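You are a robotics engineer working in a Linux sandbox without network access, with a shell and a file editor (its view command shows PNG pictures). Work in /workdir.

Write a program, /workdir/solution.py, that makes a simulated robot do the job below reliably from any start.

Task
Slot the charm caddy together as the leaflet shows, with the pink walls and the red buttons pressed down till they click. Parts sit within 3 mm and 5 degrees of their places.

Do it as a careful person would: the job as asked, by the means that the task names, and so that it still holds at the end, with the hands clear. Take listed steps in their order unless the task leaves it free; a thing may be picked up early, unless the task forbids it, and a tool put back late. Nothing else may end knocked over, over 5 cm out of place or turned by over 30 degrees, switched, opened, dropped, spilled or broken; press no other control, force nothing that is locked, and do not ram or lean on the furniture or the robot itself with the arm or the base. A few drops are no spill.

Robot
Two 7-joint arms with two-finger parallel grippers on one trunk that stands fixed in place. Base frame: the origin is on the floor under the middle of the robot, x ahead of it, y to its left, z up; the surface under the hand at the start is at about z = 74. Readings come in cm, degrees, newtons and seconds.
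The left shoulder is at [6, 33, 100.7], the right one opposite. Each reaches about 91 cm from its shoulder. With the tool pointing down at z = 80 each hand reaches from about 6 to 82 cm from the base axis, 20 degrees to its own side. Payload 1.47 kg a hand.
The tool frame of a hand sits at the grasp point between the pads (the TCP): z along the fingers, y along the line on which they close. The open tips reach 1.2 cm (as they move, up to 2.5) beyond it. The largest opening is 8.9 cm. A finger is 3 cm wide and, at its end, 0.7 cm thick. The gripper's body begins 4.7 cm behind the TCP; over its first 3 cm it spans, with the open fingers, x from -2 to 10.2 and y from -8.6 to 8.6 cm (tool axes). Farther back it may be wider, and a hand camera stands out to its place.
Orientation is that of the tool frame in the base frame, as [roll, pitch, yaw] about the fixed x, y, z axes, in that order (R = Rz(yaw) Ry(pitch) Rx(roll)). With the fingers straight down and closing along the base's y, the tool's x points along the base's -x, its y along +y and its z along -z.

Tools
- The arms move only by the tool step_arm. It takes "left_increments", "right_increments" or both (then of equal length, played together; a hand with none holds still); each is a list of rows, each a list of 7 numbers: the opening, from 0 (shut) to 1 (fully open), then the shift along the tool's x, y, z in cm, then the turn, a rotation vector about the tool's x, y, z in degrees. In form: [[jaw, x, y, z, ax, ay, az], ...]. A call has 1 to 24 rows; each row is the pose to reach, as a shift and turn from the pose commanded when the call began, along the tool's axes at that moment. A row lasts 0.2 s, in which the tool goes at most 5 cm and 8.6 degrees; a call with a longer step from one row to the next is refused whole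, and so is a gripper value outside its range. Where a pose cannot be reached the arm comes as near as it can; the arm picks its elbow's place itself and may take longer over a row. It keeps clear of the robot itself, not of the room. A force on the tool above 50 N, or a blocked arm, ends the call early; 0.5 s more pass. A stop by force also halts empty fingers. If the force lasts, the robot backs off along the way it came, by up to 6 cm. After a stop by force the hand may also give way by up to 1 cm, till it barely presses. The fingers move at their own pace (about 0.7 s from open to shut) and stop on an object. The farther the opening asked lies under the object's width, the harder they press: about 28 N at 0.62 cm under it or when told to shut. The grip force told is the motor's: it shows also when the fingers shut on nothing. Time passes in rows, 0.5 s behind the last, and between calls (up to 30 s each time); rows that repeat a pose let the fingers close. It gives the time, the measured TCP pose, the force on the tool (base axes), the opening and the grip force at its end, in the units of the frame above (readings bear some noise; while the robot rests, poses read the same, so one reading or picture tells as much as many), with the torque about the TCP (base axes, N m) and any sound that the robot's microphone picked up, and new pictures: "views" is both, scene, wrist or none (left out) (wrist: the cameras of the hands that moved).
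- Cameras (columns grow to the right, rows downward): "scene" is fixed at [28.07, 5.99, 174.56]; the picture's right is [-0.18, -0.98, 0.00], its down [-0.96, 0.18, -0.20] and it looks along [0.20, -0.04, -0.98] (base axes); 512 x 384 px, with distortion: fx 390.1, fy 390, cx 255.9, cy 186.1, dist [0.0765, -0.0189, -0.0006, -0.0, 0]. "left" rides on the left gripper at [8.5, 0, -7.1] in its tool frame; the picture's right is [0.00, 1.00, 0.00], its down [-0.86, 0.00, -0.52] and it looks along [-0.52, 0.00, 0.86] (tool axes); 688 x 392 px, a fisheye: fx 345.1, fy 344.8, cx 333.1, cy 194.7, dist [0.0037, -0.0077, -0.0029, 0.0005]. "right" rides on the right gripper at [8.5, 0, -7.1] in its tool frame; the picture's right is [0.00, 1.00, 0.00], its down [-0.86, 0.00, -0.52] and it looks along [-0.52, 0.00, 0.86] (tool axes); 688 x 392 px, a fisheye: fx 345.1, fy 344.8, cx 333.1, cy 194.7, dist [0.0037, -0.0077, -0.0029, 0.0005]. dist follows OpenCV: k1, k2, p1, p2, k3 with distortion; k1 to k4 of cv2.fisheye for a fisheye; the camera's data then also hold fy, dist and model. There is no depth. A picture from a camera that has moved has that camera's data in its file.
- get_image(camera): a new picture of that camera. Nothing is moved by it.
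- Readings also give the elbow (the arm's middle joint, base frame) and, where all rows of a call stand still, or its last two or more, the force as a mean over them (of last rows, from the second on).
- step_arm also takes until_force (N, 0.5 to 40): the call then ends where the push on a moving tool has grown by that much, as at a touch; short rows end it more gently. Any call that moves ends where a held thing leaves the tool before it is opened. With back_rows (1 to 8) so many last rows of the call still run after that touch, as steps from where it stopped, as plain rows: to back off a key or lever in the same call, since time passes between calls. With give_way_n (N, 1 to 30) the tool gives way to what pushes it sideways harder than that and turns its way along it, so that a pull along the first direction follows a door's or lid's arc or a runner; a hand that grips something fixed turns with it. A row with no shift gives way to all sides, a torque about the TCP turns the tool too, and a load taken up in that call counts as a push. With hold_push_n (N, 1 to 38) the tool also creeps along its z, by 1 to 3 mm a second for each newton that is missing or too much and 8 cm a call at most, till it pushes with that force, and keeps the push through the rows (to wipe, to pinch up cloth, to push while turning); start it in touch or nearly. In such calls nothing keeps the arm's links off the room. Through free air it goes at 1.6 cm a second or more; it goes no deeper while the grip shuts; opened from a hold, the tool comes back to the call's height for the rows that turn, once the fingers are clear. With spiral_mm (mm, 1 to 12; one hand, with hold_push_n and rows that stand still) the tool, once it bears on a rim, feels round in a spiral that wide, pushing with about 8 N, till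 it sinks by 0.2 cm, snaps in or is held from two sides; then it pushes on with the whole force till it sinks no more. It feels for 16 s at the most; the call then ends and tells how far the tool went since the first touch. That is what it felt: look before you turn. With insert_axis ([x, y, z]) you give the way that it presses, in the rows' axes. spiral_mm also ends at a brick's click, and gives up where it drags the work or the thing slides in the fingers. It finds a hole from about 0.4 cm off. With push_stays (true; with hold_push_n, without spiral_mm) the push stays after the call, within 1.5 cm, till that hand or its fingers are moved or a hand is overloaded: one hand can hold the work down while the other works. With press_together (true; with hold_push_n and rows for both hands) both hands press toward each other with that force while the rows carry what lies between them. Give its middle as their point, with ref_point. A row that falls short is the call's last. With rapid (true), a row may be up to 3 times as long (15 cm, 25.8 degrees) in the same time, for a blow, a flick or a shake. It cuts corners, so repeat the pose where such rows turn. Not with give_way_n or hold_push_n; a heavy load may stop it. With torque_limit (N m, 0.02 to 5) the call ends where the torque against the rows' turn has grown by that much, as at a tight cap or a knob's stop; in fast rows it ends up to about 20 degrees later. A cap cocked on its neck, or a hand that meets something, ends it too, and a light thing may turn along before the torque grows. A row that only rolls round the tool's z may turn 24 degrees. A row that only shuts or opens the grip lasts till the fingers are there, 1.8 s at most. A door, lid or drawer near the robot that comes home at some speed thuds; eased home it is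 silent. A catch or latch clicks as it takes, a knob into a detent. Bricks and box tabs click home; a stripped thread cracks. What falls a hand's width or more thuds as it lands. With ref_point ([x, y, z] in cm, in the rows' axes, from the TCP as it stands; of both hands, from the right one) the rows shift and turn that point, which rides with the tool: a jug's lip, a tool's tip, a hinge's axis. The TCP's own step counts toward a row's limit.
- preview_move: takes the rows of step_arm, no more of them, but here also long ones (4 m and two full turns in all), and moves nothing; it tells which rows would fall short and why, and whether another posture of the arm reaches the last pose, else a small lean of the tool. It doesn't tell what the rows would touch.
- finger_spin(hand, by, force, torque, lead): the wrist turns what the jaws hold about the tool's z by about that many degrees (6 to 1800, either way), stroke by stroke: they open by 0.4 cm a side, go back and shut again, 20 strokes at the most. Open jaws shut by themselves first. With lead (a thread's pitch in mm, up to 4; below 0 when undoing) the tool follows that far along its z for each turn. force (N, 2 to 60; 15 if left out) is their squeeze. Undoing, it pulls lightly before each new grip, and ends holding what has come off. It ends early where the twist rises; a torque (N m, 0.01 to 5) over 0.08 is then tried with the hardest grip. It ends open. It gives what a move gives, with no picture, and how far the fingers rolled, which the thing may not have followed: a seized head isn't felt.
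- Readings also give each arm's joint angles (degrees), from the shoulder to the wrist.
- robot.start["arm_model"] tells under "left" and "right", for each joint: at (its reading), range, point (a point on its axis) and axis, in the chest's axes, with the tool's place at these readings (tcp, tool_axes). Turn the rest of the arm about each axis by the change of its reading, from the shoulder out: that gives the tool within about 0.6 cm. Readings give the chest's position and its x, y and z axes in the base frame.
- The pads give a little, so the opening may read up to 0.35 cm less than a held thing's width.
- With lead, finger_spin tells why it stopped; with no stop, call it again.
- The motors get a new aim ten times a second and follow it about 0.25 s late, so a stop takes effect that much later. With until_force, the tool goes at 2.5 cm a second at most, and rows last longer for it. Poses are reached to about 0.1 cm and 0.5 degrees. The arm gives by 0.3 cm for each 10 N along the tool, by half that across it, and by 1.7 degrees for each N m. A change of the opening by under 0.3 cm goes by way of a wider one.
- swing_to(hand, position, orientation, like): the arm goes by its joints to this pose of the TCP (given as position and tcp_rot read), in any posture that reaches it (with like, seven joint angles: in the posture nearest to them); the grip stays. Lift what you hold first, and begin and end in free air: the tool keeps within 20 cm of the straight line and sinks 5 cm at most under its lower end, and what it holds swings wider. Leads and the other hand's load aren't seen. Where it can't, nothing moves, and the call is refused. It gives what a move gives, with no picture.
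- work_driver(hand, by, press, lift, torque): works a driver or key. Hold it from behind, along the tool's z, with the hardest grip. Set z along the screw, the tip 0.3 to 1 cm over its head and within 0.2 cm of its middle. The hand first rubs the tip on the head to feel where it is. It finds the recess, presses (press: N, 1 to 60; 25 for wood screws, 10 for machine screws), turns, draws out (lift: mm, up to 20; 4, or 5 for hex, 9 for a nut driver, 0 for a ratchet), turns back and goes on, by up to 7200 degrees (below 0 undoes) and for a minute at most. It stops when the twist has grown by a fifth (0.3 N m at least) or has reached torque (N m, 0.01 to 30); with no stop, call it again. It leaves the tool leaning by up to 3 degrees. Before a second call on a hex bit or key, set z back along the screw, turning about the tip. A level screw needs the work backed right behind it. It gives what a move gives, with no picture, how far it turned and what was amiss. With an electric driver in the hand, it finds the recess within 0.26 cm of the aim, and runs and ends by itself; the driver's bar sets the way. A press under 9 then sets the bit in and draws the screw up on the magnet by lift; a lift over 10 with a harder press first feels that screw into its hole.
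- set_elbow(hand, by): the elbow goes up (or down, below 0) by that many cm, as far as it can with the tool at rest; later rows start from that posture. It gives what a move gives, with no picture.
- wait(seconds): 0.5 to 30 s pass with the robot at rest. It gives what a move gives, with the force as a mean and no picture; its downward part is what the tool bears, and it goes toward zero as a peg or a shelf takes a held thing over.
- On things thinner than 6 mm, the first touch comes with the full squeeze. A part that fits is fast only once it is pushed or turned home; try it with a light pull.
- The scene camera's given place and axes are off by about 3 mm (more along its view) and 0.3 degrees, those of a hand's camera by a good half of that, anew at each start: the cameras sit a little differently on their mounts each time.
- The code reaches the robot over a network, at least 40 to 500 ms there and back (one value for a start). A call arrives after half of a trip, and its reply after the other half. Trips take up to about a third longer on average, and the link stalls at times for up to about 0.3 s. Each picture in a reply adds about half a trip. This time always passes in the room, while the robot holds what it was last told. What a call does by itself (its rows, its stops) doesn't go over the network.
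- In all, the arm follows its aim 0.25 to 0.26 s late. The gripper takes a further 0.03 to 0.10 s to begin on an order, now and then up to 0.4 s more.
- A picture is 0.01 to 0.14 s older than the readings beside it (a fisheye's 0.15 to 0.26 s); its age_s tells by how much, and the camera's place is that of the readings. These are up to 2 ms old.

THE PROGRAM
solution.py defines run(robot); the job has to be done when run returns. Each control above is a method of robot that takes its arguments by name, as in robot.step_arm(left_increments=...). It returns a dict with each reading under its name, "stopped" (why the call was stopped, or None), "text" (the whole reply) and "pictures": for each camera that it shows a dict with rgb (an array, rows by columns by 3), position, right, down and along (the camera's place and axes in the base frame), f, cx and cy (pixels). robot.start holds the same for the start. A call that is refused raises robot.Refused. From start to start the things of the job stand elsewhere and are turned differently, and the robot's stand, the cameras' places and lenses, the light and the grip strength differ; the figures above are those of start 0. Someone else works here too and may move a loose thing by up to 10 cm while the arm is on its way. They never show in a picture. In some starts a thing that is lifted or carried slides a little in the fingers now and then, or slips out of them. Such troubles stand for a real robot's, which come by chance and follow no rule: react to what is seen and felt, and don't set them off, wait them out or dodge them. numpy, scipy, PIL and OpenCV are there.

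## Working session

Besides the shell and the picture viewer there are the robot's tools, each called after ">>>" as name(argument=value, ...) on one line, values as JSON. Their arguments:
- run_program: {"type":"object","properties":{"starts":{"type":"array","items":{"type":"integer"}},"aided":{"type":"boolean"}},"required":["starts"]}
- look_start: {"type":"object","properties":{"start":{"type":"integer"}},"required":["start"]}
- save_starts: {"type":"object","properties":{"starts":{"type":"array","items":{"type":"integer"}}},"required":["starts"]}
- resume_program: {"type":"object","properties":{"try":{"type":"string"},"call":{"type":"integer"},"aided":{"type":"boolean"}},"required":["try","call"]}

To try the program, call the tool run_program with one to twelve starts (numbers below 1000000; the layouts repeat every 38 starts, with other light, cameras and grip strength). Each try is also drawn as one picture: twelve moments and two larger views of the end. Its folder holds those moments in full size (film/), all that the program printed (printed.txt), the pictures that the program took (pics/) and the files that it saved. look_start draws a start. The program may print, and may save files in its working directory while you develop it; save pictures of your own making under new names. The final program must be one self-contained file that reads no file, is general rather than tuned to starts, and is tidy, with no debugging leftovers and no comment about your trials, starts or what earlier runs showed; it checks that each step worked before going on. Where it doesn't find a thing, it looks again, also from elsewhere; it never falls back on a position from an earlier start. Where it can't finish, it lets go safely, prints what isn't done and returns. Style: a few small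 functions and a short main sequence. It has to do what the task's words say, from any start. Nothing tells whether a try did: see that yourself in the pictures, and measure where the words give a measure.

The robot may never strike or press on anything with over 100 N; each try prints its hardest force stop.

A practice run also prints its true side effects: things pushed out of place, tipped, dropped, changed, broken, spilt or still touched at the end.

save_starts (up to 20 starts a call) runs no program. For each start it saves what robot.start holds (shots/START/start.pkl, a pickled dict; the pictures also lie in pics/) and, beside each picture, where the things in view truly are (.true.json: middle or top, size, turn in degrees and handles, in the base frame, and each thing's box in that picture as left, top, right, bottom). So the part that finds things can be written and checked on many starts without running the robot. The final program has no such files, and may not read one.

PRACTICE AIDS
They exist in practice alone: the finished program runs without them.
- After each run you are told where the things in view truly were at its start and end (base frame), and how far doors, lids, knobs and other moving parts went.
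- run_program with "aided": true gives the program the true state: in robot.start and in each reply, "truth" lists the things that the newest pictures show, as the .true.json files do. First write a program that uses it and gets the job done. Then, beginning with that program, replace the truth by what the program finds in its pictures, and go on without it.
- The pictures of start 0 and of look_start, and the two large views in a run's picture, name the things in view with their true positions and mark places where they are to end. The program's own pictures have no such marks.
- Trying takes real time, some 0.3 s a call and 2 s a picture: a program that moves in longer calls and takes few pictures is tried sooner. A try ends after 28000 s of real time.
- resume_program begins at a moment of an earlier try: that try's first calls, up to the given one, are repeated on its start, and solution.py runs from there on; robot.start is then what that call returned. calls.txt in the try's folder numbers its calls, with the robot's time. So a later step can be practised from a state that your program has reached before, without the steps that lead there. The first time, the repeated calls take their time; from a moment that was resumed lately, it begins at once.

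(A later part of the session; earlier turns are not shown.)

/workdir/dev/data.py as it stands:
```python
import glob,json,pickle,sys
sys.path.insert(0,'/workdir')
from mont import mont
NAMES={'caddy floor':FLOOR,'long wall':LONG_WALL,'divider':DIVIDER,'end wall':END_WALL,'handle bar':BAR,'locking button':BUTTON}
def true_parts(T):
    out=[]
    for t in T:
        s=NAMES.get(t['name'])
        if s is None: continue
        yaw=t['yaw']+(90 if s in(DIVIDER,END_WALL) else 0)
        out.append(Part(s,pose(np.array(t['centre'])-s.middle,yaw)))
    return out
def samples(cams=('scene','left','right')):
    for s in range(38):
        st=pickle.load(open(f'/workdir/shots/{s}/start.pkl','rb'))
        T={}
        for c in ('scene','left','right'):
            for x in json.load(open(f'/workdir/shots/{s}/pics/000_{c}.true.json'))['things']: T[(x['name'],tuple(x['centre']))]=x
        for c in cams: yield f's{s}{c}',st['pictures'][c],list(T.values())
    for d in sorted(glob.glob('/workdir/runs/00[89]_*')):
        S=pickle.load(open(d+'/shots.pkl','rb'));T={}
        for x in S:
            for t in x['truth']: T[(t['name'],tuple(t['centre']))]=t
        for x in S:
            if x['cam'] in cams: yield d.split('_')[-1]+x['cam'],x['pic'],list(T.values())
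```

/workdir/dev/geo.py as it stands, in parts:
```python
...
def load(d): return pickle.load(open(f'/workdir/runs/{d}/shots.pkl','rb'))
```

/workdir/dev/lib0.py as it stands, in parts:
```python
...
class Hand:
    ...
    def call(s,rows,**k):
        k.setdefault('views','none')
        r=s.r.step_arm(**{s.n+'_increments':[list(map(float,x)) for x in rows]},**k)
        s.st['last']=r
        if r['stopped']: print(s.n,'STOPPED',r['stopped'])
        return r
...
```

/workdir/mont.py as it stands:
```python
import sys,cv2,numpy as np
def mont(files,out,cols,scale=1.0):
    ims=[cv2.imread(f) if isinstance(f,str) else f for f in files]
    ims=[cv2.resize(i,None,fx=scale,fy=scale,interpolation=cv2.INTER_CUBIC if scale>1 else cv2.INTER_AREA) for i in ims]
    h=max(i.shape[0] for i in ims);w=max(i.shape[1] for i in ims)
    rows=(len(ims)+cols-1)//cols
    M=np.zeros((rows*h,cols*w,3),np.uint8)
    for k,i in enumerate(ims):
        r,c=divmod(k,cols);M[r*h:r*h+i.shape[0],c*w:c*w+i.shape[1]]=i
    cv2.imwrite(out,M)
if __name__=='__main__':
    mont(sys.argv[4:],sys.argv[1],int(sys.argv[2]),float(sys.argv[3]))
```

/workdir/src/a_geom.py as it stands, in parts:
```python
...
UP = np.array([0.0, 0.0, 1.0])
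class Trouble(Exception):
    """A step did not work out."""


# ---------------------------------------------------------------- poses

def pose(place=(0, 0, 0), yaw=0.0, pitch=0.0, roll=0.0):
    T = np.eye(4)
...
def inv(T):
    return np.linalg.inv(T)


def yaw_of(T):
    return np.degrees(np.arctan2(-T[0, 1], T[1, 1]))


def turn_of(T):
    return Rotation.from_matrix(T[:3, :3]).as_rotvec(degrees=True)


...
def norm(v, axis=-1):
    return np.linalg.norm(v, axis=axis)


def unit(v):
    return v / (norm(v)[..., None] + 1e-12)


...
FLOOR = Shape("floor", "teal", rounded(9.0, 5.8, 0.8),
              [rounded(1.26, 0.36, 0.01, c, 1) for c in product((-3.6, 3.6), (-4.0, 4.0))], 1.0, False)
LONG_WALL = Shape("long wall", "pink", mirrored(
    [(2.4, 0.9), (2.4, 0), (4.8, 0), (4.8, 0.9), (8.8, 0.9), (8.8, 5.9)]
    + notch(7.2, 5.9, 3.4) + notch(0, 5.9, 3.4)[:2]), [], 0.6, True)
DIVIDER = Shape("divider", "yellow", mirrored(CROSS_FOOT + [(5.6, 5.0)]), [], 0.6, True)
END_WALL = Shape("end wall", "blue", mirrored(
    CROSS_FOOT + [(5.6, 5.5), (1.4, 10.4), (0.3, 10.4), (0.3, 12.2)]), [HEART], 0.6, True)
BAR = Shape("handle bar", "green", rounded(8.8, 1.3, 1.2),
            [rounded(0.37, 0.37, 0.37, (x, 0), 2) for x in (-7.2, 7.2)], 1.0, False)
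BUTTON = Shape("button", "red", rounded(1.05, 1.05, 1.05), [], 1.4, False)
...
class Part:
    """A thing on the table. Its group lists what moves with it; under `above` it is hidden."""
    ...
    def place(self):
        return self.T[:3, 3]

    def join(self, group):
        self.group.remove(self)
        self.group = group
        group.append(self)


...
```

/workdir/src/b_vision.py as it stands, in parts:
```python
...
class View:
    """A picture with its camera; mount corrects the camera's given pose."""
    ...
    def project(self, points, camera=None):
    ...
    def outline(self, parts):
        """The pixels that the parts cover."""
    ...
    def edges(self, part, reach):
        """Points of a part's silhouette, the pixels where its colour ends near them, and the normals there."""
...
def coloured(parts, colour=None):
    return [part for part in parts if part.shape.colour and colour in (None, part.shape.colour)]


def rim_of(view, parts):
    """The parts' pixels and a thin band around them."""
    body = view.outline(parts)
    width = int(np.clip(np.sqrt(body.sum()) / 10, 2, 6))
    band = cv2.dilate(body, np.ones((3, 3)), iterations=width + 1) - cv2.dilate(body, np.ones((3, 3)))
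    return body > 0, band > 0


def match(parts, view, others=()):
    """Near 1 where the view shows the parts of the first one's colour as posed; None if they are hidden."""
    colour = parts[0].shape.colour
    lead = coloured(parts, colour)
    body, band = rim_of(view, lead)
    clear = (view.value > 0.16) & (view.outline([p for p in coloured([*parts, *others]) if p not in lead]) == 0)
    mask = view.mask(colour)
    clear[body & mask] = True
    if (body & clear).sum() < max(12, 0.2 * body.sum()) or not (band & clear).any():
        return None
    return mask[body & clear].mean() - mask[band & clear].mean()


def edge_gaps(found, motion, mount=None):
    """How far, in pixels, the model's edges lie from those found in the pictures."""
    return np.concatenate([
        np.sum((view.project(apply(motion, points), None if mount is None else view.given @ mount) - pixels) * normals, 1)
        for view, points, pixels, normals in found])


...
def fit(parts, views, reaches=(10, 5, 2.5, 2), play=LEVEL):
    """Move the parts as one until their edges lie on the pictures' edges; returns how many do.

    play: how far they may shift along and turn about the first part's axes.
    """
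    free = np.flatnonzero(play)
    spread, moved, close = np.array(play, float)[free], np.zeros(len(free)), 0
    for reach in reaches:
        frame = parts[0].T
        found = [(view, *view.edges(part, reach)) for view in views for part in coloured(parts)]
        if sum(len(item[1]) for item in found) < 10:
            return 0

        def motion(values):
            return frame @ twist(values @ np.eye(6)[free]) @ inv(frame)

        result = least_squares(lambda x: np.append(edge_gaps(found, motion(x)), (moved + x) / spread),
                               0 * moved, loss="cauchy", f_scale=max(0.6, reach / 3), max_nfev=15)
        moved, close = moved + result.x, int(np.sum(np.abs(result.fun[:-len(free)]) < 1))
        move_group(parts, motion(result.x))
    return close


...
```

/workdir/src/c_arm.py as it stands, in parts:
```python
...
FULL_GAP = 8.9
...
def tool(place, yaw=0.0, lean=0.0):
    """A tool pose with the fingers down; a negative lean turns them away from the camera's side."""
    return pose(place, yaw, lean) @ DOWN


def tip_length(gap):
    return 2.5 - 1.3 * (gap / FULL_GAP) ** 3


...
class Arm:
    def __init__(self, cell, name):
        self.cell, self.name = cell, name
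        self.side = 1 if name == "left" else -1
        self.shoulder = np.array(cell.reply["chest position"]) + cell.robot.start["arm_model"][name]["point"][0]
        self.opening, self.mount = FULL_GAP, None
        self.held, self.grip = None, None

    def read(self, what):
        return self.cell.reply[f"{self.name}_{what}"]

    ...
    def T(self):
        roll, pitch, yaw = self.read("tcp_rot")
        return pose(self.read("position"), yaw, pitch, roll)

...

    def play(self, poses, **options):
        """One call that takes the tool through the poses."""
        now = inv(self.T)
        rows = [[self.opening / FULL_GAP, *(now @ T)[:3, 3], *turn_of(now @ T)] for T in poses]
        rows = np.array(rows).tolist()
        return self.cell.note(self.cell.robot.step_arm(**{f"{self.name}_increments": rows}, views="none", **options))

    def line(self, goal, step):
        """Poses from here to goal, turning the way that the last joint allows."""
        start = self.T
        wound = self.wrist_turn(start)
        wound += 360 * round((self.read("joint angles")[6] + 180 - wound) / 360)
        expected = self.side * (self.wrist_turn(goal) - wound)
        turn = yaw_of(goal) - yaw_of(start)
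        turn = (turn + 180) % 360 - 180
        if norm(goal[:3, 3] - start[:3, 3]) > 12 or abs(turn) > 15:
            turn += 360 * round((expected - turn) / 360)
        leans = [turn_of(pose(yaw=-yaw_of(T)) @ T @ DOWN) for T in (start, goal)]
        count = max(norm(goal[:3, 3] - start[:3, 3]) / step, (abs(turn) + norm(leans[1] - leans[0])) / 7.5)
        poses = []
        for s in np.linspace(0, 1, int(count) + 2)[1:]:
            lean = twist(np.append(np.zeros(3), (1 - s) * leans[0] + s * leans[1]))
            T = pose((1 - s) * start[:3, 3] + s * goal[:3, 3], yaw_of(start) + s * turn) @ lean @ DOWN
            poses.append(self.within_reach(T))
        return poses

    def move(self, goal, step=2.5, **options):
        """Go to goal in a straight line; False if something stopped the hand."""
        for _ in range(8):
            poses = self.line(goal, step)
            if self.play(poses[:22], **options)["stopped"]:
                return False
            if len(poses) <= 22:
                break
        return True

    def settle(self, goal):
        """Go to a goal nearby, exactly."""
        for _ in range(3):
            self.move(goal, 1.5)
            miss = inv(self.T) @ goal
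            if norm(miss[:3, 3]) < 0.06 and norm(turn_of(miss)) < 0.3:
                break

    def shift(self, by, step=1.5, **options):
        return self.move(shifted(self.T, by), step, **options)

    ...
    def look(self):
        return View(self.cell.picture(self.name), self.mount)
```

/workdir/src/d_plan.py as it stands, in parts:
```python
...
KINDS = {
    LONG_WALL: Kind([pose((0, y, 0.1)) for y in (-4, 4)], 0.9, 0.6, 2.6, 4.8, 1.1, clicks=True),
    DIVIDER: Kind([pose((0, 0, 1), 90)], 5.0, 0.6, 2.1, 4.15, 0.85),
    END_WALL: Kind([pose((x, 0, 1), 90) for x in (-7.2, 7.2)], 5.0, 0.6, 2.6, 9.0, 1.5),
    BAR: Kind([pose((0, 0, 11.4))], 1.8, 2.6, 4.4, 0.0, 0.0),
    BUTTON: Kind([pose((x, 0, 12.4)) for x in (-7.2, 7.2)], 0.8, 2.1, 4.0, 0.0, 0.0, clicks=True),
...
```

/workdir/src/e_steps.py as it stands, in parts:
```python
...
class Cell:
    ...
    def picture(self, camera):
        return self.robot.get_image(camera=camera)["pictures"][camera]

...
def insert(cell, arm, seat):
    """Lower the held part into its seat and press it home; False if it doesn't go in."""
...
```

View /workdir/v/a.png

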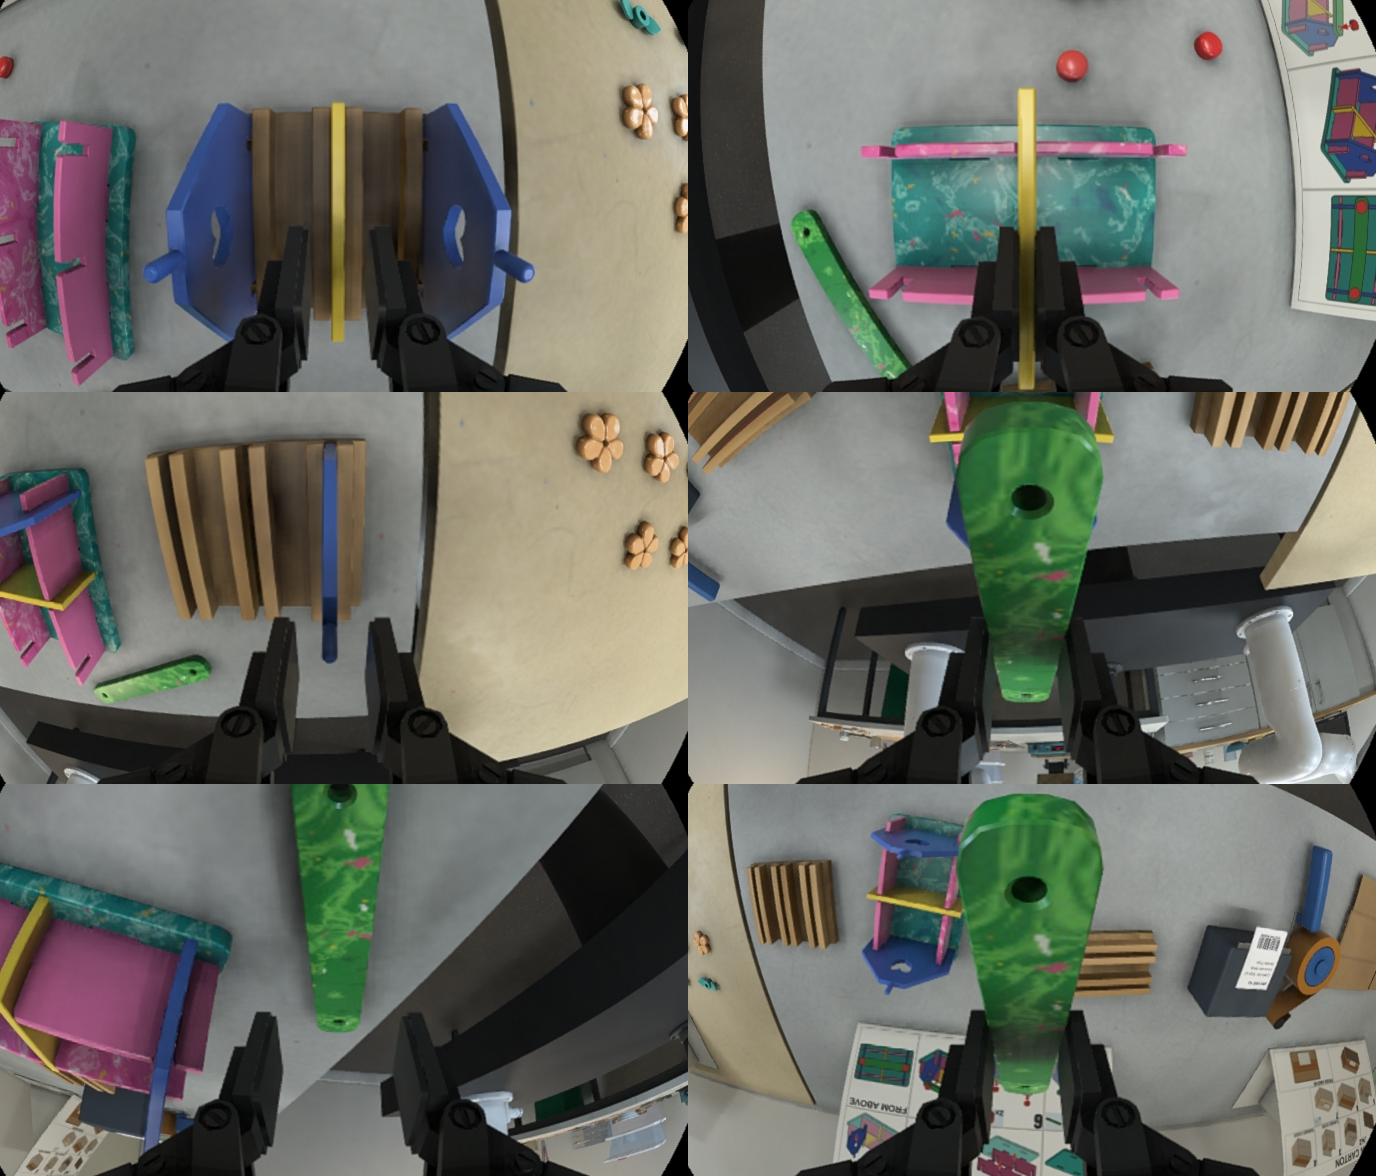

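```bash
cd /workdir && cp -r src /tmp/src_v1 && python3 - <<'E'
import re
def sub(f, a, b):
    s=open(f).read(); assert a in s, (f,a); open(f,'w').write(s.replace(a,b,1))
sub('src/a_geom.py','''    """A step did not work out."""
''','''    """A step did not work out."""


class Dropped(Trouble):
    """The held part has left the fingers."""
''')
sub('src/a_geom.py','(1.4, 10.4), (0.3, 10.4), (0.3, 12.2)]','(1.4, 10.4), (0.3, 10.4), (0.3, 11.8), (0.1, 12.1)]')
s=open('src/b_vision.py').read()
a=s.index('def match('); b=s.index('def edge_gaps')
s=s[:a]+'''def match(parts, view, others=()):
    """Near 1 where the view shows the parts as posed; None if they are hidden."""
    counts = np.zeros(5)
    for colour in {part.shape.colour for part in coloured(parts)}:
        lead, mask = coloured(parts, colour), view.mask(colour)
        body, band = rim_of(view, lead)
        clear = (view.value > 0.16) & (view.outline([p for p in coloured([*parts, *others]) if p not in lead]) == 0)
        clear[body & mask] = True
        counts += [np.sum(area) for area in (body, body & clear, body & mask, band & clear, band & clear & mask)]
    whole, inside, inside_hits, outside, outside_hits = counts
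    if inside < max(12, 0.2 * whole) or not outside:
        return None
    return inside_hits / inside - outside_hits / outside


'''+s[b:]
s=s.replace("    free = np.flatnonzero(play)\n","    free = np.flatnonzero(play[:5] if parts[0].shape is BUTTON else play)\n")
open('src/b_vision.py','w').write(s)

sub('src/c_arm.py','''def tip_length(gap):''','''def lean_of(T):
    return np.degrees(np.arcsin(T[2, 0]))


def tip_length(gap):''')
s=open('src/c_arm.py').read()
a=s.index('    def play(self'); b=s.index('    def line(self')
s=s[:a]+'''    def play(self, poses, **options):
        """One call that takes the tool through the poses; returns why it was stopped, if it was."""
        now = inv(self.T)
        rows = np.array([[self.opening / FULL_GAP, *(now @ T)[:3, 3], *turn_of(now @ T)] for T in poses])
        self.cell.call("step_arm", **{f"{self.name}_increments": rows.tolist()}, views="none", **options)
        if self.held and abs(self.read("finger_gap") - KINDS[self.held.shape].width) > 0.4:
            raise Dropped(f"the {self.held.shape.name} slipped out of the fingers")
        return self.cell.reply["stopped"]

'''+s[b:]
s=s.replace('''        count = max(norm(goal[:3, 3] - start[:3, 3]) / step, (abs(turn) + norm(leans[1] - leans[0])) / 7.5)
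''','''        count = max(norm(goal[:3, 3] - start[:3, 3]) / step, abs(turn) / 7.5) + norm(leans[1] - leans[0]) / 7.5
''')
a=s.index('    def move(self'); b=s.index('    def shift(self')
s=s[:a]+'''    def move(self, goal, step=2.5, **options):
        """Go to goal in a straight line; False if the hand met something."""
        for _ in range(8):
            poses = self.line(goal, step)
            stopped = self.play(poses[:24], **options)
            if stopped and "left the tool" not in stopped:
                return False
            if not stopped and len(poses) <= 24:
                break
        return True

    def raise_elbow(self):
        """Bring the elbow back up if it has wandered to one side."""
        out = unit((self.T[:3, 3] - 24.7 * self.T[:3, 2] - self.shoulder) * [1, 1, 0])
        if abs(np.cross(out, UP) @ (self.read("elbow") - self.shoulder)) > 13:
            self.cell.call("set_elbow", hand=self.name, by=20)

'''+s[b:]
s=s.replace("        self.held, self.grip = None, None\n","        self.held, self.grip = None, None\n")
s=s.replace('''        return View(self.cell.picture(self.name), self.mount)''','''        if self.held:
            self.held.T = self.T @ self.grip
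        return View(self.cell.picture(self.name), self.mount)''')
open('src/c_arm.py','w').write(s)
E
python3 - <<'E'
import sys; sys.path.insert(0,'/workdir')
exec(open('/workdir/src/a_geom.py').read()); exec(open('/workdir/src/b_vision.py').read()); exec(open('/workdir/src/c_arm.py').read())
print(lean_of(tool((0,0,0),40,-27)), tool((0,0,0),0,-27)[:3,:3])
E
cat dev/t_plan.py
```

```text
-26.999999999999996 [[-0.89100652  0.          0.4539905 ]
 [ 0.          1.          0.        ]
 [-0.4539905   0.         -0.89100652]]
import time,glob
exec(''.join(open(f).read() for f in sorted(glob.glob('/workdir/src/*.py'))));exec(open('/workdir/dev/data.py').read())
np.set_printoptions(precision=1,suppress=True)
class Rb: start=pickle.load(open('/workdir/shots/0/start.pkl','rb'))
def make(T):
    c=Cell(Rb);tp=true_parts(T);g=lambda s:[p for p in tp if p.shape is s]
    if len(g(LONG_WALL))<2 or len(g(END_WALL))<2 or len(g(BUTTON))<2 or not g(BAR): return None
    c.floor.T=g(FLOOR)[0].T;c.loose(BAR)[0].T=g(BAR)[0].T
    for a,b in zip(c.loose(BUTTON),g(BUTTON)): a.T=b.T
    for s in (LONG_WALL,END_WALL):
        a,b=g(s)[:2];move_group(c.loose(s)[0].group,pose((a.place+b.place)/2*[1,1,0],yaw_of(a.T)))
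    c.back=c.obstacles()[:,0].max()+3
    return c
if __name__=='__main__':
  for n,pic,T in samples(('scene',)):
    if n.startswith('start'): continue
    c=make(T)
    if c is None: print(n,'incomplete');continue
    t0=time.time();g=floor_goal(c)
    line='%s (%.0f,%.0f,%.0f)->(%.0f,%.0f,%.0f) %s'%(n[:-5],*c.floor.place[:2],yaw_of(c.floor.T),*g[:2,3],yaw_of(g),floor_cost(c,np.array([c.floor.T,g])))
    c.floor.T=g
    for shape,kind in KINDS.items():
        for _ in kind.seats:
            seat=max(open_seats(c,shape),key=lambda seat:(c.floor.T@seat)[0,3]);part=min(c.loose(shape),key=lambda p:norm(p.place-c.floor.place))
            cost,arm,grasp,goal=choose(c,part,list(grasps(shape)),[c.floor.T@seat@t for t in turns(shape)],kind.opening)
            line+=' |%s%s %.0f l%.0f'%(shape.name[0],arm.name[0],cost,np.degrees(np.arccos(-grasp[2,2]))*np.sign(-grasp[2,0]))
            part.T=goal;part.join(c.floor.group)
    print(line,'%.0fs'%(time.time()-t0))
```

```bash
cd /workdir && cat dev/data.py && cat > dev/lib.py <<'E'
import glob,pickle,sys
exec(''.join(open(f).read() for f in sorted(glob.glob('/workdir/src/[a-d]_*.py'))));exec(open('/workdir/dev/data.py').read())
np.set_printoptions(precision=2,suppress=True,linewidth=200)
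sys.path.insert(0,'/workdir')
from mont import mont
SH={s.name:s for s in (FLOOR,LONG_WALL,DIVIDER,END_WALL,BAR,BUTTON)}
def view_of(s):
    m={'left':s['arms'][0]['mount'],'right':s['arms'][1]['mount'],'scene':None}[s['cam']]
    return View(s['pic'],m)
def draw(view,parts,reach=2,k=2):
    im=cv2.resize(view.picture['rgb'][:,:,::-1],None,fx=k,fy=k,interpolation=cv2.INTER_CUBIC)
    for p in parts:
        pts,px,n=view.edges(p,reach)
        for a,b in zip(view.project(pts),px):
            cv2.circle(im,tuple(np.rint((a+.5)*k-.5).astype(int)),1,(0,0,255),-1);cv2.circle(im,tuple(np.rint((b+.5)*k-.5).astype(int)),1,(0,255,0),-1)
    return im
E
cat > /tmp/t.py <<'E'
exec(open('/workdir/dev/lib.py').read())
S=pickle.load(open('/workdir/runs/010_start0/shots.pkl','rb'))
ims=[]
for a,b,y in((23,24,-9.6),(27,28,-19.6)):
    va,vb=view_of(S[a]),view_of(S[b])
    t=[p for p in true_parts(S[a]['truth']) if p.shape is END_WALL and abs(p.place[1]-y)<1][0]
    for vs in ([va],[vb],[va,vb]):
        p=Part(END_WALL,t.T.copy(),77);n=fit([p],vs,(5,3,2),(0.5,0.3,0,0,0,2));print(n,(inv(t.T)@p.T)[:3,3],yaw_of(inv(t.T)@p.T))
    t.above=77;ims+=[draw(va,[t],5),draw(vb,[t],5)]
mont([i[:,300:1100] for i in ims],'/workdir/v/a.png',2,1)
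E
python3 /tmp/t.py
```

```text
import glob,json,pickle,sys
sys.path.insert(0,'/workdir')
from mont import mont
NAMES={'caddy floor':FLOOR,'long wall':LONG_WALL,'divider':DIVIDER,'end wall':END_WALL,'handle bar':BAR,'locking button':BUTTON}
def true_parts(T):
    out=[]
    for t in T:
        s=NAMES.get(t['name'])
        if s is None: continue
        yaw=t['yaw']+(90 if s in(DIVIDER,END_WALL) else 0)
        out.append(Part(s,pose(np.array(t['centre'])-s.middle,yaw)))
    return out
def samples(cams=('scene','left','right')):
    for s in range(38):
        st=pickle.load(open(f'/workdir/shots/{s}/start.pkl','rb'))
        T={}
        for c in ('scene','left','right'):
            for x in json.load(open(f'/workdir/shots/{s}/pics/000_{c}.true.json'))['things']: T[(x['name'],tuple(x['centre']))]=x
        for c in cams: yield f's{s}{c}',st['pictures'][c],list(T.values())
    for d in sorted(glob.glob('/workdir/runs/00[89]_*')):
        S=pickle.load(open(d+'/shots.pkl','rb'));T={}
        for x in S:
            for t in x['truth']: T[(t['name'],tuple(t['centre']))]=t
        for x in S:
            if x['cam'] in cams: yield d.split('_')[-1]+x['cam'],x['pic'],list(T.values())
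106 [0.1  0.05 0.  ] -0.6406324230805843
135 [0.1  0.06 0.  ] -0.016766179273816965
234 [0.11 0.05 0.  ] -0.1224430654477772
99 [-0.09 -0.1   0.  ] -0.6445620225864389
133 [-0.07 -0.09  0.  ] -0.3720077272011444
225 [-0.1  -0.09  0.  ] -0.4377353235325083
```

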